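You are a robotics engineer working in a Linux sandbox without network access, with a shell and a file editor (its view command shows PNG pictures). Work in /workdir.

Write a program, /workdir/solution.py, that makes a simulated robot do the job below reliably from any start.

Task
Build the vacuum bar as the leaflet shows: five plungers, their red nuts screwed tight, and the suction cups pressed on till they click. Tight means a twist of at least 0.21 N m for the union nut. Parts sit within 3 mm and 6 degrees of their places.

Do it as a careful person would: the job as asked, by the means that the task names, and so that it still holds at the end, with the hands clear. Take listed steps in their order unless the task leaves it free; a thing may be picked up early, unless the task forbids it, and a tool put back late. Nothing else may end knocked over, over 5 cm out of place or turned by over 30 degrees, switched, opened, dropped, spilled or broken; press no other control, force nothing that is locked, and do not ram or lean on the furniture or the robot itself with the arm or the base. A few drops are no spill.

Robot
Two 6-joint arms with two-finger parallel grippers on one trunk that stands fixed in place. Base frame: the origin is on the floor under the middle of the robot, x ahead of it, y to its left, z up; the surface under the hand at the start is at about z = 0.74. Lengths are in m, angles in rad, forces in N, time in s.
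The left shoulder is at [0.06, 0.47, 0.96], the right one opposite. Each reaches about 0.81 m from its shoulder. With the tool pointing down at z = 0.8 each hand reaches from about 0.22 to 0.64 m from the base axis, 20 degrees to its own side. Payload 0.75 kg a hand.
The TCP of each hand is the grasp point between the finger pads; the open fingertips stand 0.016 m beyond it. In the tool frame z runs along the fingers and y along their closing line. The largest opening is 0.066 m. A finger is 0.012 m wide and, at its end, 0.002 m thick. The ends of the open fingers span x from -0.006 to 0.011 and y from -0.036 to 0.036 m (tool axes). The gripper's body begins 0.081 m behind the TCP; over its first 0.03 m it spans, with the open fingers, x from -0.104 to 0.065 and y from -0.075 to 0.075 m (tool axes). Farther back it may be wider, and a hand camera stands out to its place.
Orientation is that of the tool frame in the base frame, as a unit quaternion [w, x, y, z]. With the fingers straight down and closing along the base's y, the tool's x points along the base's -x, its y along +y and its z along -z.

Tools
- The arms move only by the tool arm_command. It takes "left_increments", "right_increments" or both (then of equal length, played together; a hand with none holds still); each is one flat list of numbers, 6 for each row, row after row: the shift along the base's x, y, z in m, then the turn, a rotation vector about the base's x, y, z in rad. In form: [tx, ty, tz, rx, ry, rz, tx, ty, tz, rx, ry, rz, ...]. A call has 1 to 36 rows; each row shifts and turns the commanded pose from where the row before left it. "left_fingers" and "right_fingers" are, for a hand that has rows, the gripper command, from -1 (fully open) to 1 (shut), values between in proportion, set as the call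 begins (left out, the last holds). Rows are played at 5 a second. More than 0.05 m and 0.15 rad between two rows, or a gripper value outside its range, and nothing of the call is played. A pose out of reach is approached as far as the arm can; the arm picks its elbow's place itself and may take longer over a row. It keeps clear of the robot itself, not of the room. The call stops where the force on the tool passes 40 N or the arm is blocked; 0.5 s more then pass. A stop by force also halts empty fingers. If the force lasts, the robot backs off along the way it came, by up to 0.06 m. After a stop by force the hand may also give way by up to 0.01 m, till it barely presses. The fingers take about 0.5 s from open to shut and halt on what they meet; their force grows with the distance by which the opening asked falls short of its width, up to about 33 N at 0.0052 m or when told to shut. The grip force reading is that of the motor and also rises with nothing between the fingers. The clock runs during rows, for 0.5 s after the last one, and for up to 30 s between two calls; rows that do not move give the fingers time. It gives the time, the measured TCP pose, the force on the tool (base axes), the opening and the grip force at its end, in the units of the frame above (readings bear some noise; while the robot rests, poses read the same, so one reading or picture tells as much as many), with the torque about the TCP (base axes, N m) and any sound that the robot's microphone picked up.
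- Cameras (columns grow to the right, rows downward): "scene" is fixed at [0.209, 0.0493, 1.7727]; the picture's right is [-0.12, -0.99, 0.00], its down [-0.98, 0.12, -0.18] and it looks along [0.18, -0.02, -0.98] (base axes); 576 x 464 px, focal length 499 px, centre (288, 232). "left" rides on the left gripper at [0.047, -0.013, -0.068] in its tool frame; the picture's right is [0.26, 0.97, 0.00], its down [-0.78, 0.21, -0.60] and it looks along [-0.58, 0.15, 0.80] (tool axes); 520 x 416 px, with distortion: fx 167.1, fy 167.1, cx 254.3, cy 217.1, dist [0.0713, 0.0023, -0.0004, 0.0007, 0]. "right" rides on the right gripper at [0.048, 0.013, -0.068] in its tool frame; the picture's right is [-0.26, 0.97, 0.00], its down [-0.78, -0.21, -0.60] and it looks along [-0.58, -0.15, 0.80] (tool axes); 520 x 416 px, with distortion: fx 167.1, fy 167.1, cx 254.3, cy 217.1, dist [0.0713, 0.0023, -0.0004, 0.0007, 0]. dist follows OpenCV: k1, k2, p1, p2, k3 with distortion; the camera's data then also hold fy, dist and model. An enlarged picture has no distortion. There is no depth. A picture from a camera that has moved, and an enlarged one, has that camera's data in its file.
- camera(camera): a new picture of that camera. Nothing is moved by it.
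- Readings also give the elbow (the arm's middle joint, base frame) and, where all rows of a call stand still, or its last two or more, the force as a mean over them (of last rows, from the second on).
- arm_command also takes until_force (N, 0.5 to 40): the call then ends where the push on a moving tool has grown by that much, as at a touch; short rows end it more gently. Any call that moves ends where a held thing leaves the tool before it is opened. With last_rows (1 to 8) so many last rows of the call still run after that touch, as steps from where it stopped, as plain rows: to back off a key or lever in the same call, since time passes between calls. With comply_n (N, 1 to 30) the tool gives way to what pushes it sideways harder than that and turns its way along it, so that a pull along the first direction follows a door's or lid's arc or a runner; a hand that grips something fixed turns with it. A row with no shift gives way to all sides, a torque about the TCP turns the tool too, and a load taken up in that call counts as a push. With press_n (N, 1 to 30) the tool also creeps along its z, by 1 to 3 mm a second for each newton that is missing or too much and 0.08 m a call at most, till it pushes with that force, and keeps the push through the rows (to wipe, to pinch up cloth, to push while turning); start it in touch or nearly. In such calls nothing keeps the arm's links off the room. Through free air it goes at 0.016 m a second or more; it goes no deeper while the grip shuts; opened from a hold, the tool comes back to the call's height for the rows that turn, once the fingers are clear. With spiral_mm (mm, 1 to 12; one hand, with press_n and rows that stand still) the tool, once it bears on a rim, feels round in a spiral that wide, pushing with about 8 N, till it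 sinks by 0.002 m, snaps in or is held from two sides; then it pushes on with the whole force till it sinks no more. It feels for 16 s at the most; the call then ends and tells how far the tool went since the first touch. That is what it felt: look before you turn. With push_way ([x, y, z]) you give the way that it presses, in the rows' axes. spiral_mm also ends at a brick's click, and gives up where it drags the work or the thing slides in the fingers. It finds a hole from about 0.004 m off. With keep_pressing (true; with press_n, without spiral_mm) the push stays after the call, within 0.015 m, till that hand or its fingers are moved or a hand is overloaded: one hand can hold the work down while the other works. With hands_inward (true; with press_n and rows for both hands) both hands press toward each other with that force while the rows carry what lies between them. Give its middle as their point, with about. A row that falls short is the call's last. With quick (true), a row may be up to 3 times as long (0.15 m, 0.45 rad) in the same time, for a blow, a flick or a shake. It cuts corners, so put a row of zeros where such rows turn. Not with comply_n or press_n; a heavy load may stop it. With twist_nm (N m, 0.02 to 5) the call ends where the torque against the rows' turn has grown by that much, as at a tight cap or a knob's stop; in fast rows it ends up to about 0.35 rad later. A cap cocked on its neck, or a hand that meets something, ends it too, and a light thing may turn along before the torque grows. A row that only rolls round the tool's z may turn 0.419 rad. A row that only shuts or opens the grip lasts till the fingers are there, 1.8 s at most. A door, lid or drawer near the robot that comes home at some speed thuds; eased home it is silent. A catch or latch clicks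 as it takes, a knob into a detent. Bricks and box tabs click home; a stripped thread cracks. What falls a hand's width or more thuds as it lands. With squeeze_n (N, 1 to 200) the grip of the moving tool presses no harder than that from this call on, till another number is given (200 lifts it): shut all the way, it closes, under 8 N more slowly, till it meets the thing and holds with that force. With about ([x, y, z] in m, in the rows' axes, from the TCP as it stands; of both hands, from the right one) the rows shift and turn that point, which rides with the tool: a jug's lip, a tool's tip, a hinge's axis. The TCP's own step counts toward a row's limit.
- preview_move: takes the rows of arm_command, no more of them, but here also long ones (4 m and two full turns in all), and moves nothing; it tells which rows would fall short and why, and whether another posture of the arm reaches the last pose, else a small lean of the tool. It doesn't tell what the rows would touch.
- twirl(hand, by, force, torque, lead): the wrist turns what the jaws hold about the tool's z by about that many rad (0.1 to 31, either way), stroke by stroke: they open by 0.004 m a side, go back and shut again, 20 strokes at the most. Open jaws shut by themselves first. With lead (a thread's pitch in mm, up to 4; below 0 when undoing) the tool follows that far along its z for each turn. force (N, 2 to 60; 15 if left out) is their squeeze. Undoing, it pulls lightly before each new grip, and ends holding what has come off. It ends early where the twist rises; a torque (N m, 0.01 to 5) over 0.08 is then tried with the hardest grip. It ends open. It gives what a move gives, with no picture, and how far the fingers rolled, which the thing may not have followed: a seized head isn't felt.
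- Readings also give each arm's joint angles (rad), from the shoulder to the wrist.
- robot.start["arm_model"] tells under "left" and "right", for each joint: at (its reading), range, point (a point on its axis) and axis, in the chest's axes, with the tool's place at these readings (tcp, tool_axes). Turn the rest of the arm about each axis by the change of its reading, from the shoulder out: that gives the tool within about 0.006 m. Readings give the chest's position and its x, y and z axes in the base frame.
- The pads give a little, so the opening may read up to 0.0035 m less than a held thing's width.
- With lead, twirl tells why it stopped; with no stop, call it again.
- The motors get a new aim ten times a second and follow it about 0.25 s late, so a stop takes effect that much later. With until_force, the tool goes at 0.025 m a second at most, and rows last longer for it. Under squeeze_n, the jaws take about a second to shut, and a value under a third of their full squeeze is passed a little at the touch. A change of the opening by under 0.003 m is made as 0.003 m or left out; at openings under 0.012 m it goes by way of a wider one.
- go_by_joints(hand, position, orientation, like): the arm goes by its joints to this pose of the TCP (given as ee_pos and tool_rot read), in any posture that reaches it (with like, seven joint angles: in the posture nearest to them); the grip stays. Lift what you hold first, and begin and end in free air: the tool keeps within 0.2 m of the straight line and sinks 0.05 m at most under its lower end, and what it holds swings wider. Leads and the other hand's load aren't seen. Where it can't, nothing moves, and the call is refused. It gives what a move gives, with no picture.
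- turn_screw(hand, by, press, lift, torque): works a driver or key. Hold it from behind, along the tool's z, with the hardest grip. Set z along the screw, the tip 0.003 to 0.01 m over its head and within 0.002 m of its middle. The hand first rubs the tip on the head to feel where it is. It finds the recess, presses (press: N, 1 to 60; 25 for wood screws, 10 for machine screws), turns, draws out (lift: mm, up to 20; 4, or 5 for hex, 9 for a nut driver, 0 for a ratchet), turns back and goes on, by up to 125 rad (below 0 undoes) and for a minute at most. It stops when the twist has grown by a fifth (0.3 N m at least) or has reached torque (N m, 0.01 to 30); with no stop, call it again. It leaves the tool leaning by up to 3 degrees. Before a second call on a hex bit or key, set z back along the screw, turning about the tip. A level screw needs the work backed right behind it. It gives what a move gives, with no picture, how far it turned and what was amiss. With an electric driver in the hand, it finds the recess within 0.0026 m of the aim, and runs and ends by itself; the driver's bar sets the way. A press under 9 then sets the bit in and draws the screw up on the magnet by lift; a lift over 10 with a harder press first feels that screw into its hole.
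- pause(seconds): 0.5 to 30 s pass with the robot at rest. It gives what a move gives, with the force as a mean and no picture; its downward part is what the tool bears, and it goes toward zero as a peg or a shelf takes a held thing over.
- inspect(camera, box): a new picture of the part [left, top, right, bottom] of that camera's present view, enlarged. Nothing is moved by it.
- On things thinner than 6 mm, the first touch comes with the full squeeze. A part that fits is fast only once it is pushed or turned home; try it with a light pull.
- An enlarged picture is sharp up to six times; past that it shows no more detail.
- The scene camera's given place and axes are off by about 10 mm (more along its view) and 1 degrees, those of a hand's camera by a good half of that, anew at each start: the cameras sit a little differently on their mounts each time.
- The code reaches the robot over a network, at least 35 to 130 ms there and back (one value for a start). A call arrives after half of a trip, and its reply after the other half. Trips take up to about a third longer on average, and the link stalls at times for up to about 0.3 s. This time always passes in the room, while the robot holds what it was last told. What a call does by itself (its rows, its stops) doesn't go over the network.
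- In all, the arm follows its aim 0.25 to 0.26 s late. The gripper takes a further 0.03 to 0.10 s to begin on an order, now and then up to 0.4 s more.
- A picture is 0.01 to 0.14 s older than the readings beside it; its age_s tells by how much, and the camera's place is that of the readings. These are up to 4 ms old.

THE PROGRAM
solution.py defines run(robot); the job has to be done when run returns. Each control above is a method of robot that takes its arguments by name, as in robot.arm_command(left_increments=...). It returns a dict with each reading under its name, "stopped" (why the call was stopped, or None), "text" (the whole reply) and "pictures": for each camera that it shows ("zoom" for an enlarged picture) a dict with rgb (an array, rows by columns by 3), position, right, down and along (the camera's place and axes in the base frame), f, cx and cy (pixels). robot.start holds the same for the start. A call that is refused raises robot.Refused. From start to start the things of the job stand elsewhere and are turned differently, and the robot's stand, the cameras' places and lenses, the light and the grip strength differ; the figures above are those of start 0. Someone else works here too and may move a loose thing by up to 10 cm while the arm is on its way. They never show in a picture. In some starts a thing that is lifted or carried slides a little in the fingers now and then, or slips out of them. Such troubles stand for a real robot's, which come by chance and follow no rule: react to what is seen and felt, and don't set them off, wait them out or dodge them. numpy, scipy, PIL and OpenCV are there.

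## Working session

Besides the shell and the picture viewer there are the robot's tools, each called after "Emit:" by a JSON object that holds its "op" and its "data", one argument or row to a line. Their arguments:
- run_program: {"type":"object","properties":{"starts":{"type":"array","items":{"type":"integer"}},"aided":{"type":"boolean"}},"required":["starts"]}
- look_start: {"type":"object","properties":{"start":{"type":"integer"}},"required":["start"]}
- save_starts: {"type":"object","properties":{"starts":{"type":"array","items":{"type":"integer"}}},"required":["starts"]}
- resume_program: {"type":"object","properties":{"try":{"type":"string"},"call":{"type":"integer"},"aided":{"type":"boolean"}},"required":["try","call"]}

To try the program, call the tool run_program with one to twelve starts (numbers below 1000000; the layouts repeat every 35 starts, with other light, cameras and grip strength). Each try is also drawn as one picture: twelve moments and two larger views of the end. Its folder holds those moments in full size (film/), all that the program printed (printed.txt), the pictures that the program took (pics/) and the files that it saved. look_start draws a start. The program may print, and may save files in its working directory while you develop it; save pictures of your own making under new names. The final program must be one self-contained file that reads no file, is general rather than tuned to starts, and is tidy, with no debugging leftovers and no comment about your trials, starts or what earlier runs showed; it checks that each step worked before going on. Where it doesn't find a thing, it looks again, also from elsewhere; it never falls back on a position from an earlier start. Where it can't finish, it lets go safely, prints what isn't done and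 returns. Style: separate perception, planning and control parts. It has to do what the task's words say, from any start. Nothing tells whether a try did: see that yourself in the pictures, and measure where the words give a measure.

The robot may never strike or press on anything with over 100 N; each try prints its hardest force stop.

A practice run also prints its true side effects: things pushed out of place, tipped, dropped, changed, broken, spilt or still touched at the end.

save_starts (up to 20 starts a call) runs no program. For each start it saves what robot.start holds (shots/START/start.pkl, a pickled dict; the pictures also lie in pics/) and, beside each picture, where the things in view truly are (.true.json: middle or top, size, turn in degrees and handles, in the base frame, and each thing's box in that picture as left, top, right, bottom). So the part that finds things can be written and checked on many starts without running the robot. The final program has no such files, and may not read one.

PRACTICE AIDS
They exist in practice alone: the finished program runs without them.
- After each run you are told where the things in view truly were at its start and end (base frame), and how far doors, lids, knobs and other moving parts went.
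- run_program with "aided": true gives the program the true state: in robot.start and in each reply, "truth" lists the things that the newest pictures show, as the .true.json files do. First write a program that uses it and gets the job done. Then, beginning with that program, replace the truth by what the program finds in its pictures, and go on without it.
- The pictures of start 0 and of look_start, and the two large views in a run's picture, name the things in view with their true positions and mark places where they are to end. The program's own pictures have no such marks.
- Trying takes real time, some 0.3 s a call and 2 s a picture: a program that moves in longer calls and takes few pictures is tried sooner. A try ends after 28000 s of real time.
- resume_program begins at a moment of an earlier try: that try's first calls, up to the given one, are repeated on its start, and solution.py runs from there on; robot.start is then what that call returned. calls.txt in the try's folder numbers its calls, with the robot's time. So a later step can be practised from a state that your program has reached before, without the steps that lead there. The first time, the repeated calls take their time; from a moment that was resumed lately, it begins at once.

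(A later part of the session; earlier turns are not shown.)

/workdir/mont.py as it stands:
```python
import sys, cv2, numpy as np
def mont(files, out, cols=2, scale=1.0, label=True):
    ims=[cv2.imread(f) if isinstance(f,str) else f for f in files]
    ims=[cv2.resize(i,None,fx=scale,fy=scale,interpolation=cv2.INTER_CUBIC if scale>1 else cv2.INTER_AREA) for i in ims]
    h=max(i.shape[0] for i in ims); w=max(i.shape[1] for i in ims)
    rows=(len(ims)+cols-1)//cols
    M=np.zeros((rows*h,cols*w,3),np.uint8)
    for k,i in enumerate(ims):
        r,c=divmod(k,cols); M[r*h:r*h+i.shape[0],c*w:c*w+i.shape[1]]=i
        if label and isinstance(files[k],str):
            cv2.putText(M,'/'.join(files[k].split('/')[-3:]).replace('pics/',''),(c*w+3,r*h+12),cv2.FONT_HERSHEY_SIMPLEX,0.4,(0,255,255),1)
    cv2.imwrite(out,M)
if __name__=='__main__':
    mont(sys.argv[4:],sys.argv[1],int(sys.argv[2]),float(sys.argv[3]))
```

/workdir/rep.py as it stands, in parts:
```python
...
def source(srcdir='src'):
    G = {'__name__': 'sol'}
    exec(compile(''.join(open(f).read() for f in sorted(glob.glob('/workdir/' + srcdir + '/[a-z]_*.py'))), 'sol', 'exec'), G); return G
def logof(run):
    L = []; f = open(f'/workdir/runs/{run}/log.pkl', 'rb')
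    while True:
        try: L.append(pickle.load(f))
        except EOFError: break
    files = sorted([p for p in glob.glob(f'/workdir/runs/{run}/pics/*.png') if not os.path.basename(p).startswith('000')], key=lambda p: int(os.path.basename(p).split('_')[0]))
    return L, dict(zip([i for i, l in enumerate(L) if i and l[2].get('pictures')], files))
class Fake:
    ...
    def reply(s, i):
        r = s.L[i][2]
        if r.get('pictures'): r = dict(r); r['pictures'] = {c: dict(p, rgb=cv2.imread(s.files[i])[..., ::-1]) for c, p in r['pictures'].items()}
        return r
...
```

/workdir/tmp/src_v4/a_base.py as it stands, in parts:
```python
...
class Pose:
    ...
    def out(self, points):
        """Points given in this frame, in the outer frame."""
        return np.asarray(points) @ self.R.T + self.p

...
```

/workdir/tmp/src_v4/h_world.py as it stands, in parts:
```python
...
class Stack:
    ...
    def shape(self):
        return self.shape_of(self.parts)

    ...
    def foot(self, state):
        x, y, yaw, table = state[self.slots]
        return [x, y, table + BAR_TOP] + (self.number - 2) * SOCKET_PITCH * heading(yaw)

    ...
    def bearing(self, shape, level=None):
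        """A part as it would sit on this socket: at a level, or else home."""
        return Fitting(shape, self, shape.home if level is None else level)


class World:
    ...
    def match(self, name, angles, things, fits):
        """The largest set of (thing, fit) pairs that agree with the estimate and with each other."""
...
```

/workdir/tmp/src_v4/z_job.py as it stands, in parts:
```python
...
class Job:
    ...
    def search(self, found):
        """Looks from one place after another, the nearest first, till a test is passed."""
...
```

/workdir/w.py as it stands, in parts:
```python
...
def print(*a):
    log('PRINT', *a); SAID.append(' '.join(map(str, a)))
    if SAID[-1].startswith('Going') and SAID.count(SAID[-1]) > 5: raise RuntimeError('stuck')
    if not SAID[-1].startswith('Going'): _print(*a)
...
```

View /workdir/tmp/m.png

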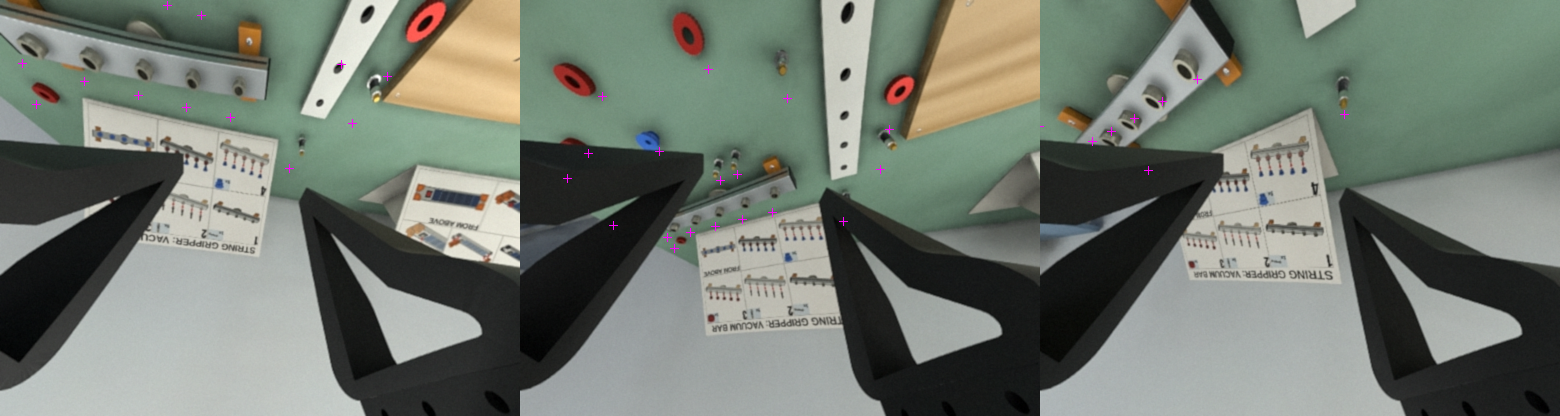

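```bash
cd /workdir && for s in 0 1 3 5 6 7 9; do for h in l r; do grep "$h.scan()" runs/017_start$s/out.txt | tail -1 | sed 's/.*off/'$s$h'/' | tr '\n' ' '; grep "$h.calibrate" runs/017_start$s/out.txt | sed 's/.*->//'; done; done; grep -h "the bar isn't" -B14 runs/017_start{1,5}/out.txt | grep -v '^\[[0-9]*\] *\. ' | cut -c1-170 | head -60
```

```text
0l [-0.8 0.1 0.4 1.2 -2.4 1.3] tz 739.5  True [0.3 -3.0 0.4]
0r [-0.8 -0.4 0.6 1.1 -0.7 -1.1] tz 739.5  True [-5.5 2.5 -7.5]
1l [-0.4 0.3 -0.4 2.0 0.2 0.5] tz 740.1  True [3.1 3.5 -2.5]
1r [-0.0 -0.1 -0.0 1.0 -1.0 -3.9] tz 740.1  True [-2.1 -2.7 -9.2]
3l [-0.6 -0.1 0.1 0.1 -1.4 -8.0] tz 739.9  True [4.2 -5.4 -2.6]
3r [-0.2 0.4 -0.6 -1.2 2.1 -0.5] tz 739.7  True [2.4 -2.0 2.1]
5l [0.6 -0.2 0.5 -0.5 0.5 2.9] tz 739.7  True [-1.5 -2.7 -0.4]
5r [-0.0 0.0 -0.3 1.0 0.2 -3.0] tz 739.7  True [1.8 0.7 -2.6]
6l [1.2 -0.5 0.4 -3.4 -0.2 1.8] tz 740.3  True [-9.6 0.2 4.8]
6r [0.7 0.2 -0.2 -2.0 -0.3 -3.6] tz 740.2  True [-2.8 4.7 11.6]
7l [0.0 0.1 -0.0 -1.6 -1.5 1.0] tz 740.2  True [8.7 1.5 1.8]
7r [-0.0 -0.7 0.5 -0.9 -0.9 -1.8] tz 739.7  True [2.9 -2.5 -7.7]
9l [1.2 -0.0 0.3 -1.9 0.3 2.9] tz 739.7  True [2.2 0.3 0.0]
9r [-0.0 -0.4 0.7 1.3 -2.6 -2.3] tz 739.7  True [2.5 -3.8 -4.6]
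[365]  sight Part(nut) True 0.68/1.00 rel [1.9 0.9 -21.9] chg [-0.4 -0.3 -0.3]
[369]  r.sight_held() -> True pinch [0.6 -0.3 -1.4] axis [-0.2 0.4] 0.66/0.76
[369] r.fit(Stack(0,1))
[371]  r.sight_held(.,(Stack(0,1))) -> True pinch [0.6 -0.3 -1.3] axis [-0.2 0.4] 0.65/0.76
[371]  sight Stack(0,1) False 0.43/1.00 rel [0.9 0.0 -109.8] chg [0.0 0.0 0.0]
[372]  r.scan() -> None nccnccc bar [437.5 -71.5 90.5] True off [-0.0 0.0 0.3 1.0 -1.0 -3.9] tz 739.7
[374]  r.sight_held(.,(Stack(0,1))) -> True pinch [0.5 -0.3 -1.2] axis [-0.3 0.4] 0.65/0.76
[374]  sight Stack(0,1) False 0.43/1.00 rel [-0.4 -0.4 -111.0] chg [0.0 0.0 0.0]
[375]  r.scan() -> None nccnccc bar [436.9 -71.1 89.7] True off [0.0 0.1 0.3 1.0 -1.0 -3.9] tz 739.7
[375] PRINT Going on after: the bar isn't where it was
--
[160]  sight Part(nut) True 0.75/1.00 rel [-0.9 -2.0 -22.0] chg [-0.1 -0.5 -0.3]
[164]  r.sight_held() -> True pinch [1.0 -0.1 -1.1] axis [10.2 0.3] 0.78/0.77
[164] r.fit(Stack(0,1))
[166]  r.sight_held(.,(Stack(0,1))) -> True pinch [0.8 -0.2 -0.6] axis [10.1 0.5] 0.73/0.77
[166]  sight Stack(0,1) False 0.21/1.00 rel [1.7 -0.7 -108.5] chg [0.0 0.0 0.0]
[167]  r.scan() -> None nnnnccccc bar [492.1 66.7 87.4] True off [-0.1 0.2 -0.1 1.0 0.3 -3.0] tz 739.6
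[169]  r.sight_held(.,(Stack(0,1))) -> True pinch [0.9 -0.2 -0.7] axis [10.3 0.5] 0.73/0.77
[169]  sight Stack(0,1) False 0.20/1.00 rel [-0.5 -1.1 -111.3] chg [0.0 0.0 0.0]
[170]  r.scan() -> None nnnnccccc bar [492.1 66.7 87.4] True off [-0.1 0.2 -0.1 1.1 0.3 -3.0] tz 739.6
[170] PRINT Going on after: the bar isn't where it was
--
[184]  sight Part(nut) True 0.74/1.00 rel [-1.0 -2.1 -23.5] chg [-0.4 -0.7 -0.5]
[188]  r.sight_held() -> True pinch [-0.8 -0.1 -0.8] axis [5.4 0.1] 0.77/0.73
[188] r.fit(Stack(0,1))
[190]  r.sight_held(.,(Stack(0,1))) -> True pinch [-1.1 -0.2 -0.1] axis [5.5 0.5] 0.70/0.74
[190]  sight Stack(0,1) False 0.12/1.00 rel [0.5 1.6 -109.7] chg [0.0 0.0 0.0]
[191]  r.scan() -> None nnnnccccc bar [484.7 45.7 88.4] True off [-0.1 -0.1 -0.1 1.1 0.2 -3.2] tz 739.5
[193]  r.sight_held(.,(Stack(0,1))) -> True pinch [-1.0 -0.2 -0.1] axis [5.5 0.7] 0.70/0.73
[193]  sight Stack(0,1) False 0.13/1.00 rel [1.0 0.5 -110.5] chg [0.0 0.0 0.0]
[194]  r.scan() -> None nnnnccccc bar [484.6 45.6 88.4] True off [-0.1 -0.1 -0.1 1.1 0.2 -3.2] tz 739.5
[194] PRINT Going on after: the bar isn't where it was
--
[211]  sight Part(nut) True 0.76/1.00 rel [-2.0 -2.1 -23.8] chg [-0.3 -0.3 -0.2]
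[215]  l.sight_held() -> True pinch [1.9 0.0 -0.0] axis [25.8 -0.1] 0.82/0.74
[215] l.fit(Stack(1,1))
[217]  l.sight_held(.,(Stack(1,1))) -> True pinch [1.8 0.1 0.2] axis [25.8 -0.3] 0.88/0.74
[217]  sight Stack(1,1) False 0.26/1.00 rel [0.5 1.7 -108.9] chg [0.0 0.0 0.0]
[221]  l.scan() -> None nnncccccn bar [483.8 46.5 89.0] True off [0.6 -0.2 0.4 -0.6 0.6 2.9] tz 739.5
[223]  l.sight_held(.,(Stack(1,1))) -> True pinch [1.8 0.1 0.2] axis [25.8 -0.3] 0.89/0.74
[223]  sight Stack(1,1) False 0.27/1.00 rel [-1.6 0.0 -114.6] chg [0.0 0.0 0.0]
[224]  l.scan() -> None nnncccccn bar [483.8 46.5 89.0] True off [0.6 -0.2 0.4 -0.6 0.6 2.9] tz 739.6
[224] PRINT Going on after: the bar isn't where it was
```

```bash
cd /workdir && cat > an_bar.py <<'EOF'
from rep import *
for run in sys.argv[1:]:
    L,_=logof(run); last=None; out=[]
    for i,l in enumerate(L):
        for t in l[2].get('truth') or []:
            if t['name']=='vacuum bar':
                c=np.r_[np.array(t['centre'][:2])*1000,t['yaw']]
                if last is None or np.abs(c-last).max()>3: out.append('%d:%d,%d,%d'%(i,*c)); last=c
    print(run,' '.join(out))
EOF
./py an_bar.py 017_start{0,1,3,5,6,7,9}; R=runs/017_start5; ./py mont.py tmp/m.png 5 1 $(ls runs/017_start1/fit_0371* | tail -1) $(ls $R/fit_0166* | tail -1) $(ls $R/fit_0190* | tail -1) $(ls $R/fit_0217* | tail -1) $(ls $R/fit_0223* | tail -1); grep -n "scan" $R/out.txt | sed -n '1,24p' | cut -c1-120
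```

```text
017_start0 0:444,15,-87 311:440,14,-89 377:436,13,-89 495:432,12,-90
017_start1 0:438,-72,-90 331:434,-73,-91 422:430,-75,-92 439:426,-77,-93 496:422,-77,-95 550:417,-75,-94
017_start3 0:548,151,104 455:544,149,102 668:540,151,102 686:536,153,101 692:534,156,97 800:530,158,96
017_start5 0:499,82,-91 275:496,86,-91 284:492,89,-94 294:488,91,-95 436:484,92,-95 514:479,95,-93
017_start6 0:428,81,92 240:424,82,90 284:419,84,89 331:415,85,88 532:411,84,87
017_start7 0:418,117,-85 197:414,118,-86 338:411,122,-87
017_start9 0:529,101,103 774:525,102,103 838:521,102,104
17:[13] l.scan() -> None nnnnccccppp bar [501.5 76.4 91.3] True off [-0.2 0.2 0.1 0.5 -0.2 0.3] tz 740.0
22:[18] l.scan() -> None nnnnccccpppcpp bar [500.8 83.7 89.4] True off [0.3 0.1 0.1 0.1 0.4 2.6] tz 740.2
24:[21] l.scan() -> None nnnnccccpppcpp bar [500.0 85.3 89.7] True off [0.6 0.0 0.1 -0.4 0.6 2.7] tz 740.0
26:[23] l.scan() -> None nnnnccccpppcpp bar [498.7 85.9 89.8] True off [0.7 -0.1 0.1 -0.5 0.7 2.7] tz 740.2
28:[25] l.scan() -> None nnnnccccpppcpp bar [498.4 86.6 89.8] True off [0.7 -0.2 0.3 -0.6 0.6 2.8] tz 740.4
35:[34] r.scan() -> None nnnnccccpppcppn bar [495.4 83.1 89.3] True off [0.1 -0.2 -0.3 1.2 1.1 -2.7] tz 740.3
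37:[36] r.scan() -> None nnnnccccpppcppn bar [495.9 83.5 89.4] True off [0.1 -0.1 -0.3 1.3 1.0 -2.8] tz 740.3
39:[40] r.scan() -> None nnnnccccpppcppn bar [498.5 86.0 89.7] True off [0.0 0.3 -0.6 1.1 0.6 -3.1] tz 740.1
41:[42] r.scan() -> None nnnnccccpppcppn bar [498.6 86.5 89.7] True off [0.1 0.4 -0.6 1.0 0.5 -3.0] tz 740.1
43:[44] r.scan() -> None nnnnccccpppcppn bar [498.6 86.2 89.7] True off [0.0 0.4 -0.5 1.0 0.4 -3.0] tz 740.0
50:[48]  l.scan() -> None nnnnccccpppcppn bar [498.7 86.1 89.7] True off [0.7 -0.1 0.2 -0.6 0.6 2.9] tz 740.1
82:[69]  l.scan() -> None nnnnccccppcppn bar [499.0 86.3 89.7] True off [0.7 -0.2 0.2 -0.6 0.6 2.9] tz 739.9
114:[90]  l.scan() -> None nnnnccccppcpn bar [499.0 87.0 89.7] True off [0.7 -0.3 0.5 -0.6 0.6 2.9] tz 739.7
146:[113]  l.scan() -> None nnnnccccppcn bar [499.1 86.6 89.7] True off [0.7 -0.4 0.5 -0.6 0.6 2.9] tz 739.8
179:[136]  r.scan() -> None nnnnccccpcn bar [498.1 86.3 89.6] True off [-0.0 0.2 -0.3 1.0 0.3 -3.0] tz 739.6
211:[157]  r.scan() -> None nnnncccccn bar [492.1 67.0 87.5] True off [-0.0 0.2 -0.0 1.1 0.3 -3.1] tz 739.7
223:[167]  r.scan() -> None nnnnccccc bar [492.1 66.7 87.4] True off [-0.1 0.2 -0.1 1.0 0.3 -3.0] tz 739.6
227:[170]  r.scan() -> None nnnnccccc bar [492.1 66.7 87.4] True off [-0.1 0.2 -0.1 1.1 0.3 -3.0] tz 739.6
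242:[179] r.scan() -> None nnnncccccn bar [491.5 64.7 87.9] True off [-0.1 -0.0 0.0 1.1 0.3 -3.1] tz 739.5
246:[181]  r.scan() -> None nnnncccccn bar [484.8 45.9 88.4] True off [-0.1 -0.1 0.0 1.2 0.3 -3.2] tz 739.5
258:[191]  r.scan() -> None nnnnccccc bar [484.7 45.7 88.4] True off [-0.1 -0.1 -0.1 1.1 0.2 -3.2] tz 739.5
262:[194]  r.scan() -> None nnnnccccc bar [484.6 45.6 88.4] True off [-0.1 -0.1 -0.1 1.1 0.2 -3.2] tz 739.5
277:[203] r.scan() -> None nnnncccccn bar [483.9 46.6 88.9] True off [-0.1 -0.1 -0.1 1.1 0.2 -3.2] tz 739.5
282:[208]  l.scan() -> None nnnncccccn bar [483.9 46.6 89.0] True off [0.6 -0.2 0.4 -0.6 0.6 2.9] tz 739.5
```

View /workdir/tmp/m.png

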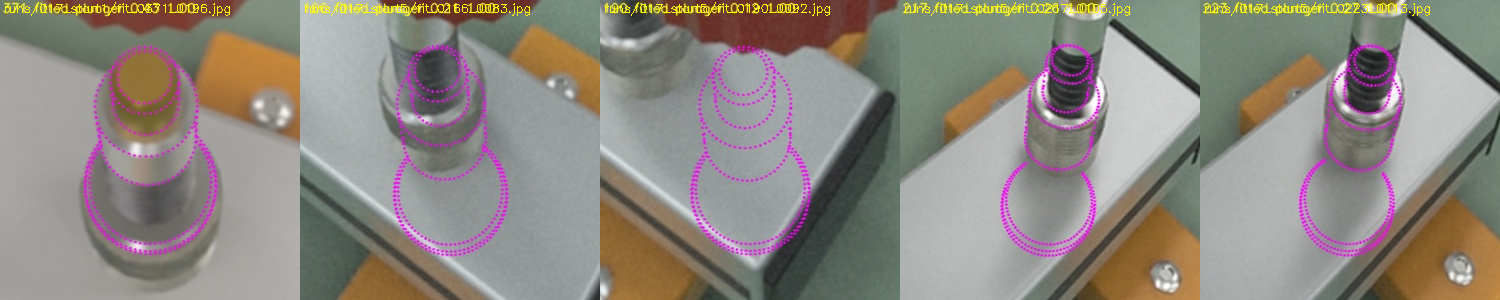

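```bash
cd /workdir && cat > snap.py <<'EOF'
# light snapshots of an Eye's situation, independent of the source version
import numpy as np
def snap(eye, kind, args, call):
    w, h = eye.world, eye.hand
    B = lambda b: b and (b.shape.name, b.foot.copy(), b.axis.copy(), b.squash.copy())
    def ref(t):
        if t in w.loose: return ('loose', w.loose.index(t))
        if t in w.stacks: return ('stack', t.number)
        return t if isinstance(t, float) else None
    return dict(kind=kind, call=call, hand=h.name, reply={k: v for k, v in h.reply.items() if k.startswith(h.name)}, held=B(h.held), state=w.state.copy(), cover=w.cover.astype(np.float64).copy(),
                known=w.bar_known, loose=[(p.shape.name, p.slots.copy(), np.array(p.axis)) for p in w.loose], stacks=[[(f.shape.name, f.level, f.turned, f.fast) for f in s.parts] for s in w.stacks], args=[ref(a) for a in args])
def revive(G, F, d, job=None):
    job = job or G['Job'](F); w = job.world; S = {s.name: s for s in G['ORDER']}
    w.state, w.cover, w.bar_known = d['state'].copy(), d['cover'].copy(), d['known']; w.bar_sure = w.bar_known
    w.loose = [G['Part'](S[n], s, a) for n, s, a in d['loose']]; w.floor_views = []
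    for s, parts in zip(w.stacks, d['stacks']):
        s.parts = []
        for n, level, turned, fast in parts:
            s.parts.append(s.bearing(S[n], level)); s.parts[-1].turned, s.parts[-1].fast = turned, fast
    k = job.workers[d['hand']]; k.hand.reply = d['reply']; k.hand.held = d['held'] and G['Body'](S[d['held'][0]], *d['held'][1:])
    args = [w.loose[a[1]] if isinstance(a, tuple) and a[0] == 'loose' else w.stacks[a[1]] if isinstance(a, tuple) else a for a in d['args']]
    return job, k, args
EOF
cat > rec2.py <<'EOF'
from rep import *
from snap import snap
for run in sys.argv[2:]:
    G = source(sys.argv[1]); F = Fake(run); OUT = []; Eye = G['Eye']; G['print'] = lambda *a: None
    def wrap(kind):
        f = getattr(Eye, kind)
        def g(self, *a, **k):
            d = snap(self, kind, a, F.i); n = F.i
            r = f(self, *a, **k); d['result'] = r; d['pic'] = n + 1 if F.i > n else n; OUT.append(d); return r
        setattr(Eye, kind, g)
    for kind in ('sight', 'sight_held', 'sight_top', 'scan'): wrap(kind)
    try: G['run'](F)
    except Stop: pass
    pickle.dump(OUT, open(f'tmp/snap_{run}.pkl', 'wb')); print(run, F.i, len(F.L), len(OUT), flush=True)
EOF
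(./py rec2.py tmp/src_v4 017_start{5,1,7,0} > tmp/rec_a.txt 2>&1 &) ; (./py rec2.py tmp/src_v4 017_start{6,3,9} > tmp/rec_b.txt 2>&1 &); awk -F'[][]' '$2>=640 && $2<=693' runs/017_start5/out.txt | cut -c1-175 | sed 's/  */ /g' | head -75
```

```text
[640] . l t952 n2 p [475.9 27.6 807.0] e [0.1 1.4 -0.7] az 82 F [8.7 -12.3 -2.8] T 0.20 gap 29.4 
[641] . l t953 n2 p [477.1 25.7 806.8] e [1.7 0.1 -0.2] az 73 F [11.2 -13.5 -4.0] T -0.02 gap 28.5 
[642] . l t954 n2 p [478.7 24.1 807.5] e [1.7 1.0 0.7] az 66 F [10.6 -13.4 -3.2] T 0.08 gap 28.2 
[643] . l t954 n2 p [478.5 22.3 807.8] e [0.8 -0.2 0.3] az 58 F [9.1 -11.2 -4.2] T 0.09 gap 27.9 
[644] . l t956 n2 p [477.3 21.1 807.8] e [-0.1 -0.4 -0.0] az 49 F [0.7 -0.1 -5.3] T -0.11 gap 26.7 
[644] stroke -> True 
[645] . l t956 n1 p [476.5 20.6 807.7] e [-0.2 -0.9 -0.1] az 49 F [-2.2 1.6 -4.4] T -0.04 gap 26.7 
[646] . l t958 n3 p [476.9 20.6 808.1] az 49 F [-3.8 2.4 -0.9] T 0.05 gap 43.5 
[647] l.sight_top(Stack(1,2),0.021) -> True Fit(nut,1,11.7) tilt 0.0 0.71/1.00 0.64/0.52 0.71/1.00 bar [472.9 97.5 86.3]
[648] . l t960 n7 p [477.9 21.0 894.5] e [0.2 0.9 -2.2] az 50 F [2.0 -2.5 -5.4] T 0.04 gap 43.5 
[648] CHECKPOINT t 960 [2, 2, 2, 2, 2]
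[648] .next_move(cup,(Stack(0,2),Stack(1,2),Stack(2,2),Stack(3,2),Stack(4,2))) -> (right,0.3491,Part(cup),Fit(cup,1,51.5)) 
[649] . l t966 n22 p [300.6 518.0 1042.0] e [0.3 -2.1 3.8] az 90 F [4.7 0.9 2.2] T -0.04 gap 43.5 
[649] r.pick(Part(cup),0.3491)
[650] . r t971 n20 p [596.8 -226.8 893.5] e [-0.7 2.6 -2.1] az 120 F [-11.7 -4.4 -0.5] T 0.04 gap 47.1 
[652] r.scan() -> None ccccc bar [472.9 97.5 86.3] True off [-0.0 0.1 -0.3 0.9 0.3 -3.1] tz 739.4
[653] sight Part(cup) True 0.59/1.00 rel [1.6 -1.7 -153.4] chg [-0.0 -0.1 0.1]
[654] . r t974 n7 p [600.4 -230.6 767.8] e [1.0 -2.4 -1.6] az 120 F [-0.6 0.4 3.8] T 0.05 gap 47.1 
[655] sight Part(cup) True 0.64/1.00 rel [-1.9 1.0 -28.9] chg [-0.0 -0.8 -0.5]
[656] . r t975 n3 p [598.4 -227.6 754.0] e [0.6 1.3 0.6] az 120 F [-0.3 1.0 2.8] T 0.05 gap 47.1 
[657] . r t978 n6 p [597.5 -228.7 751.7] az 120 F [1.7 0.3 5.9] T -0.05 gap 23.7 squeeze_n=12
[658] . r t981 n10 p [597.6 -227.4 900.7] e [0.6 1.1 -1.0] az 120 F [2.0 0.2 -4.3] T -0.03 gap 23.7 
[659] r.sight_held() -> True pinch [-0.5 -0.1 -1.0] axis [19.2 0.7] 0.71/0.79
[659] r.fit(Stack(1,2))
[660] . r t984 n12 p [466.2 28.6 905.1] e [-0.4 2.1 0.1] az 140 F [-12.1 -14.2 -2.8] T 0.03 gap 23.7 
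[661] r.sight_held(.,(Stack(1,2))) -> True pinch [-0.5 -0.2 -1.0] axis [19.1 0.5] 0.63/0.80
[661] sight Stack(1,2) True 0.58/1.00 rel [2.2 -0.4 -117.9] chg [0.1 0.6 -0.2]
[661] r.line_up(Stack(1,2),.)
[662] . r t987 n5 p [471.6 24.3 872.0] e [-0.8 -5.0 -1.0] az 140 F [0.1 0.4 1.8] T -0.00 gap 26.4 
[663] r.sight_held(.,(Stack(1,2))) -> False pinch [-0.5 -0.2 -1.0] axis [19.1 0.5] 0.44/0.80
[663] sight Stack(1,2) True 0.64/1.00 rel [-2.7 3.6 -84.8] chg [0.3 -0.2 -0.2]
[664] . r t990 n2 p [467.4 29.1 865.6] e [0.2 1.4 1.5] az 140 F [-2.8 -2.9 2.6] T 0.01 gap 26.4 
[665] r.sight_held(.,(Stack(1,2))) -> True pinch [0.1 0.4 -2.1] axis [19.5 0.9] 0.46/0.81
[665] sight Stack(1,2) True 0.65/0.86 rel [0.7 -0.3 -78.1] chg [-0.5 0.7 0.0]
[665] line_up -> True 
[665] r.lower_cup(Fit(cup,1,51.5),.)
[666] . r t993 n10 p [472.0 28.9 859.9] e [1.9 -1.8 6.7] az 140 F [2.7 3.5 7.2] T 0.05 gap 26.4 
[666] lower_cup -> False 
[666] r.line_up(Stack(1,2),.)
[667] . r t994 n2 p [470.0 25.7 871.3] e [-1.9 -2.3 -0.9] az 140 F [1.5 1.0 -4.9] T -0.05 gap 26.4 
[668] r.sight_held(.,(Stack(1,2))) -> False pinch [0.1 0.4 -2.1] axis [19.5 0.9] 0.40/0.80
[668] sight Stack(1,2) True 0.63/0.96 rel [-1.4 2.0 -84.3] chg [0.0 -0.6 -0.4]
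[669] . r t997 n2 p [469.5 28.0 861.5] e [-0.0 -0.2 -1.6] az 140 F [7.8 9.2 1.0] T 0.04 gap 26.4 
[670] r.sight_held(.,(Stack(1,2))) -> False pinch [0.1 0.4 -2.1] axis [19.5 0.9] 0.41/0.80
[670] sight Stack(1,2) True 0.64/0.82 rel [-0.9 -0.2 -74.4] chg [0.0 0.0 -0.2]
[670] line_up -> True 
[670] r.lower_cup(Fit(cup,1,51.5),.)
[671] . r t1001 n7 p [469.8 29.3 858.3] e [1.1 0.4 5.2] az 140 F [2.0 2.1 5.8] T -0.04 gap 26.4 
[671] lower_cup -> False 
[671] r.line_up(Stack(1,2),.)
[672] . r t1002 n3 p [470.6 28.0 874.8] e [0.6 -1.0 2.7] az 140 F [12.1 15.0 -0.7] T -0.02 gap 26.1 
[673] r.sight_held(.,(Stack(1,2))) -> True pinch [0.2 0.6 -2.6] axis [25.5 0.1] 0.48/0.79
[673] sight Stack(1,2) True 0.64/1.00 rel [-2.0 -0.0 -87.7] chg [-0.0 0.1 -0.3]
[674] . r t1006 n2 p [469.0 29.6 856.8] e [0.1 1.4 -6.0] az 140 F [7.2 6.5 2.6] T -0.05 gap 26.1 
[675] r.sight_held(.,(Stack(1,2))) -> True pinch [0.3 0.7 -3.0] axis [28.6 -0.7] 0.50/0.79
[675] sight Stack(1,2) True 0.66/0.78 rel [-1.1 -1.2 -70.0] chg [-0.9 0.3 -0.6]
[675] line_up -> True 
[675] r.lower_cup(Fit(cup,1,51.5),.)
[676] . r t1008 n4 p [470.5 29.9 857.3] e [1.0 0.1 4.7] az 140 F [3.5 2.8 6.6] T -0.04 gap 26.1 
[676] lower_cup -> False 
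[676] r.line_up(Stack(1,2),.)
[677] . r t1009 n3 p [469.4 28.8 872.5] e [-0.7 0.2 0.9] az 140 F [2.5 1.6 -6.1] T 0.02 gap 26.1 
[678] r.sight_held(.,(Stack(1,2))) -> True pinch [0.5 0.6 -3.2] axis [32.6 -0.8] 0.48/0.79
[678] sight Stack(1,2) True 0.62/1.00 rel [-0.7 -0.7 -85.4] chg [0.3 -0.2 -0.3]
[679] . r t1010 n2 p [471.4 29.3 862.4] e [0.4 -0.8 -0.3] az 140 F [-0.5 -0.2 1.7] T 0.07 gap 26.1 
[680] r.sight_held(.,(Stack(1,2))) -> True pinch [1.2 0.6 -4.3] axis [33.0 -0.6] 0.47/0.79
[680] sight Stack(1,2) True 0.68/0.87 rel [-2.2 -0.8 -74.6] chg [0.5 0.3 0.4]
[680] line_up -> True 
[680] r.lower_cup(Fit(cup,1,51.5),.)
[681] . r t1013 n8 p [472.8 31.5 859.7] e [1.4 -0.3 7.6] az 140 F [1.8 2.1 6.3] T -0.07 gap 26.1 
[681] lower_cup -> False 
[681] r.line_up(Stack(1,2),.)
[682] . r t1014 n2 p [470.7 31.3 871.4] e [0.0 1.2 0.2] az 140 F [0.5 1.3 -5.8] T -0.08 gap 26.1 
[683] r.sight_held(.,(Stack(1,2))) -> True pinch [0.5 0.5 -3.1] axis [34.1 -1.5] 0.46/0.80
[683] sight Stack(1,2) True 0.64/1.00 rel [-1.7 -2.8 -84.1] chg [0.0 0.2 -0.1]
```

```bash
cd /workdir && cat > an_low.py <<'EOF'
import sys,re,numpy as np
np.set_printoptions(precision=1,suppress=True,linewidth=200)
R={}; S={}
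for run in sys.argv[1:]:
    ctx=None
    for l in open(f'runs/{run}/out.txt'):
        m=re.match(r'\[(\d+)\]\s+(.*)',l)
        if not m: continue
        s=m[2]
        k=re.match(r'[lr]\.(line_up|lower_\w+|fit|pick|stroke|tighten)\(',s)
        if k: ctx=k[1]; n=0
        k=re.match(r'(lower_\w+|line_up) -> (\w+)',s)
        if k: S.setdefault(k[1],[]).append(k[2]=='True'); ctx=None
        e=re.search(r' e \[(.*?)\]',s)
        if e and ctx: R.setdefault((ctx,min(n,3)),[]).append([float(x) for x in e[1].split()]); n+=1
for k in sorted(R):
    a=np.array(R[k]); print(k,len(a),'mean',a.mean(0),'std',a.std(0),'p50/90 lat',np.percentile(np.hypot(a[:,0],a[:,1]),[50,90]))
for k in S: print(k,sum(S[k]),len(S[k]))
EOF
./py an_low.py 017_start{0,1,3,5,6,7,9}
```

```text
('fit', 0) 118 mean [0.2 0.1 0. ] std [1.2 1.9 2.2] p50/90 lat [1.7 3.6]
('fit', 1) 13 mean [-0.1  0.1  2.8] std [ 1.3  1.2 10.1] p50/90 lat [1.3 2.4]
('fit', 2) 10 mean [0.3 0.1 5.7] std [ 0.8  0.8 15.6] p50/90 lat [0.6 1.7]
('fit', 3) 51 mean [0.3 0.1 0.7] std [1.1 0.9 2.1] p50/90 lat [1.1 2.3]
('line_up', 0) 209 mean [ 0.  -0.2 -0.1] std [1.  1.1 1.7] p50/90 lat [1.1 2.5]
('line_up', 1) 209 mean [ 0.4 -0.1  0.3] std [1.  1.  2.4] p50/90 lat [1.1 2. ]
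('lower_cup', 0) 120 mean [ 1.5 -0.1  5. ] std [1.1 0.9 1.5] p50/90 lat [1.6 3.1]
('lower_cup', 1) 33 mean [0.9 0.1 2.2] std [1.3 1.4 4.5] p50/90 lat [1.4 2.6]
('lower_cup', 2) 32 mean [0.7 0.  1. ] std [1.1 1.4 4.1] p50/90 lat [1.1 2.2]
('lower_cup', 3) 68 mean [ 0.2  0.3 -4.3] std [1.4 3.  5.2] p50/90 lat [1.5 3.8]
('lower_nut', 0) 37 mean [ 0.  0. -0.] std [0.7 0.7 1.5] p50/90 lat [0.8 1.4]
('lower_nut', 1) 35 mean [-0.  0. -0.] std [0.9 0.5 2. ] p50/90 lat [0.6 1.3]
('lower_nut', 2) 34 mean [-0.1 -0.1  0.3] std [0.7 0.5 0.8] p50/90 lat [0.7 1.3]
('lower_plunger', 0) 37 mean [-0.   0.1  0.4] std [0.5 0.4 1.4] p50/90 lat [0.6 1. ]
('lower_plunger', 1) 35 mean [-0.3  0.1  0.2] std [0.4 0.4 0.7] p50/90 lat [0.6 0.8]
('pick', 0) 121 mean [-0.1  0.1 -0.4] std [1.5 2.2 2.6] p50/90 lat [2.  3.7]
('pick', 1) 121 mean [ 0.1 -0.2 -0.1] std [1.3 1.3 1.8] p50/90 lat [1.5 2.7]
('pick', 2) 121 mean [-0.1 -0.  -0.1] std [1.  0.8 1.2] p50/90 lat [0.9 2.1]
('pick', 3) 149 mean [-0.3  0.3 -0.1] std [1.  1.1 2.2] p50/90 lat [1.3 2.2]
('stroke', 0) 212 mean [-0.1 -0.2 -0.2] std [0.5 0.8 0.6] p50/90 lat [0.6 1.4]
('stroke', 1) 165 mean [-0.1  0.1 -0. ] std [0.6 0.7 0.9] p50/90 lat [0.6 1.4]
('stroke', 2) 137 mean [-0.1  0.   0.1] std [0.8 1.  1.3] p50/90 lat [0.9 2. ]
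('stroke', 3) 263 mean [ 0.1 -0.1  0.1] std [0.8 1.1 1.3] p50/90 lat [0.9 2.1]
('tighten', 0) 34 mean [ 0.5 -0.6  0.1] std [0.9 1.3 1.5] p50/90 lat [1.5 2.8]
('tighten', 1) 34 mean [ 0.2 -0.   0.3] std [0.8 0.9 1.3] p50/90 lat [1.  1.8]
('tighten', 2) 12 mean [-0.2  0.2 -1.1] std [0.6 1.  1.3] p50/90 lat [1.1 1.5]
('tighten', 3) 4 mean [ 0.5  0.3 -0.5] std [0.7 0.3 0.6] p50/90 lat [0.9 1.2]
line_up 194 209
lower_plunger 35 37
lower_nut 34 37
lower_cup 27 120
```

```bash
cd /workdir && cat > an_cup.py <<'EOF'
from rep import *
import re
for run in sys.argv[1:]:
    L,_=logof(run); lines=open(f'runs/{run}/out.txt').read().split('\n'); print(run); row=''
    for k,l in enumerate(lines):
        m=re.match(r'\[(\d+)\]\s+(.*)',l)
        if not m: continue
        i,s=int(m[1]),m[2]
        if re.match(r'[lr]\.fit\(Stack\(\d,2',s): print(row); row='  %d %s:'%(i,s[0])
        if re.match(r'[lr]\.lower_cup',s):
            e=[float(x) for x in re.search(r' e \[(.*?)\]',lines[k+1])[1].split()]
            p=[float(x) for x in re.search(r'p \[(.*?)\]',[x for x in lines[k-6:k] if ' . ' in x][-1])[1].split()]
            T=L[i][2].get('truth') or []
            c=[t for t in T if t['name']=='suction cup' and t['centre'][2]>.84 and np.hypot(t['centre'][0]-p[0]/1000,t['centre'][1]-p[1]/1000)<.03]
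            pl=[t for t in T if t['name']=='spring plunger' and np.hypot(t['centre'][0]-p[0]/1000,t['centre'][1]-p[1]/1000)<.03]
            tr='(%d,%d,t%d)'%(*((np.array(c[0]['centre'])-pl[0]['centre'])[:2]*1000).round(),c[0]['tilt']) if c and pl else ''
            row+=' %s%.1f'%(tr,e[2]-6)
        if re.match(r'[lr]\.press_cup',s): row+='P'; n0=i
        if s.startswith('press_cup ->'): row+='%s%d'%(s[13],i-n0-1)
    print(row)
EOF
./py an_cup.py 017_start{0,1,3,5,6,9} | grep -v '^$' | cut -c1-200; cat tmp/rec_*.txt
```

```text
017_start0
  523 r: (1,0,t0)-2.3PT3
  547 r: (1,0,t1)-3.4PT5
  573 r: (2,0,t0)-0.8 (4,2,t2)1.7 (2,0,t1)-1.2 (0,-2,t4)-2.5PT3
  612 r: (3,2,t0)0.4 (3,1,t1)0.6 (3,3,t1)1.9 (3,4,t5)2.8 (3,3,t1)0.8
  663 l: (1,-2,t0)-1.9PT3
  688 l: (-1,2,t1)-1.9PT3
017_start1
  576 r: (1,0,t0)-1.9PT2
  599 r: (1,0,t0)-1.7 (-1,0,t1)-2.0PT2
  630 r: (1,-1,t1)-0.1 (2,0,t5)-2.5PT4
  660 r: (2,2,t0)-1.0 (2,1,t1)-2.6PT5
  707 l: (2,1,t1)-1.6 (2,0,t2)-0.3 (2,1,t0)-2.0PT2
017_start3
  826 r:
  844 r: (1,2,t1)-1.9PT3
  870 l: (2,-3,t2)0.7 (3,-3,t1)-0.2 (2,-1,t0)-1.5 (2,-1,t0)-2.2PT3
  912 l: (-1,0,t0)-2.0PT2
  935 l: (0,-1,t0)0.8 (0,0,t3)-1.6 (0,1,t3)-0.6 (1,-1,t2)-0.4 (0,1,t1)-1.8 (2,0,t0)-2.2PT4
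  985 l: (1,0,t1)-0.7 (2,-1,t1)-0.7 (3,1,t1)-0.7 (3,-1,t1)-0.7
  1033 l:
  1059 l: (1,-1,t1)-1.6 (2,0,t8)-1.6 (2,-1,t1)-0.1 (1,1,t1)-1.1 (2,-1,t0)-0.5 (1,1,t2)-3.1PT3
017_start5
  659 r: (0,0,t1)0.7 (1,0,t4)-0.8 (1,0,t4)-1.3 (2,0,t1)1.6 (2,0,t3)-0.8 (3,2,t1)0.2
  709 r: (1,-1,t0)-2.6PT3
  736 r: (2,0,t1)1.2 (3,0,t1)0.1 (1,0,t3)0.3 (3,1,t2)0.8 (5,3,t0)0.2 (4,2,t1)-0.3
  786 r: (4,1,t1)-1.3 (3,0,t2)1.4 (3,0,t6)0.4 (2,0,t2)-1.7 (3,3,t1)0.9 (3,4,t1)1.1
  837 r: (1,0,t1)-0.1 (1,2,t2)-1.1 (0,1,t3)-1.7 (-1,2,t1)-1.3 (0,1,t2)-0.8 (-2,2,t2)-0.3
  887 r: (3,3,t0)-0.2 (2,1,t2)-1.1 (0,2,t5)-0.5 (2,-1,t1)-1.4
  940 r: (1,1,t0)-0.1 (2,0,t0)-2.4PT4
  974 l: (-1,1,t2)-1.4 (2,1,t2)-1.6 (1,1,t6)-2.0PT1
  1006 l: (1,0,t0)-0.7 (1,0,t3)-1.8 (3,-2,t1)0.8 (1,0,t2)-1.0 (2,0,t1)0.5
017_start6
  579 r: (1,1,t0)-2.9PT3
  620 r:
  638 l: (0,-1,t0)-2.0PT2
  665 r: (2,1,t0)-0.1 (0,0,t2)-1.7 (2,2,t0)0.5 (1,1,t2)-0.5
  718 l: (1,0,t0)-1.8 (0,0,t3)-2.8PT2
  747 r:
  784 r: (1,1,t0)-0.1 (2,2,t1)-0.6 (0,0,t1)-1.6 (2,3,t2)0.5 (2,2,t1)-0.2 (3,1,t1)-0.3
  837 r: (-1,1,t0)-2.0PF10 (0,0,t25)-5.5PF10 (1,0,t25)-6.2PF10 (1,-1,t25)-3.7PF10 (2,-1,t25)-5.3PF10 (2,-1,t24)-5.7PF10
  956 l: (0,-1,t0)-2.0PT3
017_start9
  868 r: (1,0,t0)-2.0PT3
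  893 r: (2,1,t0)0.9 (3,1,t1)-0.3 (1,1,t1)0.2 (2,2,t1)-0.8 (3,1,t1)0.0 (1,0,t1)-1.2
  947 r: (0,0,t0)-1.1 (3,0,t1)0.7 (0,1,t1)-1.4 (0,1,t1)-0.3 (2,-1,t2)-2.1PT3
  998 r: (1,0,t1)-2.2PT3
  1026 l: (-1,1,t1)-2.5PT3
  1050 l: (0,-1,t0)-3.2PT2
```

```bash
cd /workdir && cat > showpic.py <<'EOF'
from rep import *
import mont
# showpic.py cols scale run:call ...
ims=[]; cache={}
for a in sys.argv[3:]:
    if ':' in a: run,a=a.split(':')
    if run not in cache: cache[run]=logof(run)[1]
    im=cv2.imread(cache[run][int(a)]); cv2.putText(im,a,(4,22),0,.8,(0,255,255),2); ims.append(im)
mont.mont(ims,'tmp/m.png',int(sys.argv[1]),float(sys.argv[2]))
EOF
./py showpic.py 4 0.75 017_start5:659 661 665 680 017_start6:837 839 843 858; awk -F'[][]' '$2>=836 && $2<=860' runs/017_start6/out.txt | cut -c1-175 | sed 's/  */ /g' | head -42
```

```text
[836] . r t1257 n10 p [412.4 -229.0 897.2] e [1.1 -1.1 0.8] az 149 F [0.2 0.2 -4.9] T -0.01 gap 24.5 
[837] r.sight_held() -> True pinch [1.9 0.1 -1.0] axis [51.9 -0.8] 0.82/0.77
[837] r.fit(Stack(0,2))
[838] . r t1263 n27 p [405.4 -54.4 905.9] e [0.2 -0.0 -1.9] az -130 F [-12.0 -7.0 -0.3] T -0.04 gap 24.5 
[839] r.sight_held(.,(Stack(0,2))) -> True pinch [2.0 0.3 -1.7] axis [52.2 -0.8] 0.71/0.75
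[839] sight Stack(0,2) True 0.66/0.49 rel [0.4 -0.7 -117.1] chg [-0.8 0.6 0.5]
[839] r.line_up(Stack(0,2),.)
[840] . r t1265 n5 p [404.7 -54.0 875.1] e [0.0 -0.5 -0.4] az -130 F [-1.7 -0.6 1.9] T -0.04 gap 27.4 
[841] r.sight_held(.,(Stack(0,2))) -> True pinch [2.5 0.5 -3.0] axis [52.4 -0.4] 0.62/0.85
[841] sight Stack(0,2) True 0.65/0.88 rel [1.8 -1.5 -87.0] chg [0.3 -0.1 -0.1]
[842] . r t1267 n2 p [404.5 -54.0 866.8] e [-0.1 -1.8 0.7] az -130 F [0.8 0.0 2.7] T -0.04 gap 27.5 
[843] r.sight_held(.,(Stack(0,2))) -> True pinch [2.6 0.4 -3.1] axis [52.5 -0.6] 0.64/0.85
[843] sight Stack(0,2) True 0.66/0.91 rel [1.9 -1.7 -79.0] chg [0.1 -0.3 -0.4]
[843] line_up -> True 
[843] r.lower_cup(Fit(cup,0,51.5),.)
[844] . r t1270 n9 p [400.3 -49.2 860.1] e [-0.8 4.6 4.0] az -130 F [2.4 1.0 5.7] T -0.02 gap 27.5 
[844] r.press_cup(Fit(cup,0,51.5),.)
[845] . r t1271 n2 p [400.7 -48.9 860.6] az -130 F [-6.9 -4.8 6.1] T -0.09 gap 27.2 squeeze_n=200
[846] . r t1271 n1 p [399.2 -47.4 857.2] e [-0.8 6.7 3.3] az -130 F [1.0 0.9 11.6] T -0.07 gap 27.2 
[847] . r t1272 n1 p [399.0 -47.2 855.5] e [-0.8 7.0 1.6] az -130 F [-11.1 -5.4 12.4] T -0.09 gap 27.2 
[848] . r t1273 n1 p [397.6 -45.6 854.2] e [-1.1 9.0 0.3] az -130 F [-8.8 -3.3 14.8] T -0.20 gap 27.0 
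[849] . r t1274 n1 p [396.8 -45.4 851.6] e [-1.6 9.7 -2.3] az -130 F [2.8 4.0 15.1] T -0.02 gap 26.8 
[850] . r t1274 n1 p [396.8 -45.4 850.5] e [-1.6 9.7 -3.4] az -130 F [-4.2 -0.1 17.2] T -0.06 gap 26.8 
[851] . r t1275 n1 p [396.0 -44.8 850.5] e [-1.9 10.7 -3.4] az -130 F [-0.2 0.9 20.4] T -0.06 gap 26.6 
[852] . r t1276 n1 p [397.1 -47.2 836.7] e [-2.4 8.0 -17.2] az -130 F [0.5 2.7 14.5] T -0.01 gap 20.9 
[853] . r t1277 n1 p [396.3 -47.0 836.3] e [-2.9 8.6 -17.6] az -130 F [3.2 5.1 6.9] T 0.07 gap 20.9 
[854] . r t1278 n1 p [396.5 -46.9 837.3] e [0.2 0.0 1.0] az -130 F [1.1 1.1 -4.5] T -0.03 gap 20.9 
[855] . r t1279 n3 p [397.4 -47.5 837.3] az -130 F [0.3 0.5 -3.2] T -0.00 gap 21.1 squeeze_n=12
[855] press_cup -> False 
[855] lower_cup -> False 
[855] r.line_up(Stack(0,2),.)
[856] . r t1281 n6 p [403.9 -52.4 873.7] e [0.4 -0.1 -1.4] az -130 F [1.3 0.6 -5.3] T -0.02 gap 21.1 
[857] r.sight_held(.,(Stack(0,2))) -> False pinch [2.6 0.4 -3.1] axis [52.5 -0.6] 0.31/0.76
[857] sight Stack(0,2) True 0.67/0.88 rel [1.9 -2.8 -85.5] chg [-0.5 0.3 -0.0]
[858] . r t1284 n2 p [402.2 -52.5 866.9] e [-0.9 0.2 0.8] az -130 F [-0.3 -0.2 2.0] T -0.02 gap 21.1 
[859] r.sight_held(.,(Stack(0,2))) -> False pinch [2.6 0.4 -3.1] axis [52.5 -0.6] 0.34/0.75
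[859] sight Stack(0,2) True 0.66/0.91 rel [4.1 -2.9 -78.6] chg [0.4 -0.2 0.1]
[859] line_up -> True 
[859] r.lower_cup(Fit(cup,0,51.5),.)
[860] . r t1289 n9 p [402.5 -52.3 856.6] e [-0.6 0.5 0.5] az -130 F [-0.8 -1.2 3.1] T 0.01 gap 21.1 
[860] r.press_cup(Fit(cup,0,51.5),.)Traceback (most recent call last):
  File "/workdir/showpic.py", line 8, in <module>
    im=cv2.imread(cache[run][int(a)]); cv2.putText(im,a,(4,22),0,.8,(0,255,255),2); ims.append(im)
                  ~~~~~~~~~~^^^^^^^^
KeyError: 858
```

```bash
cd /workdir && ./py showpic.py 4 0.75 017_start5:659 661 665 680 017_start6:837 839 843 859
```

```text
(no output)
```

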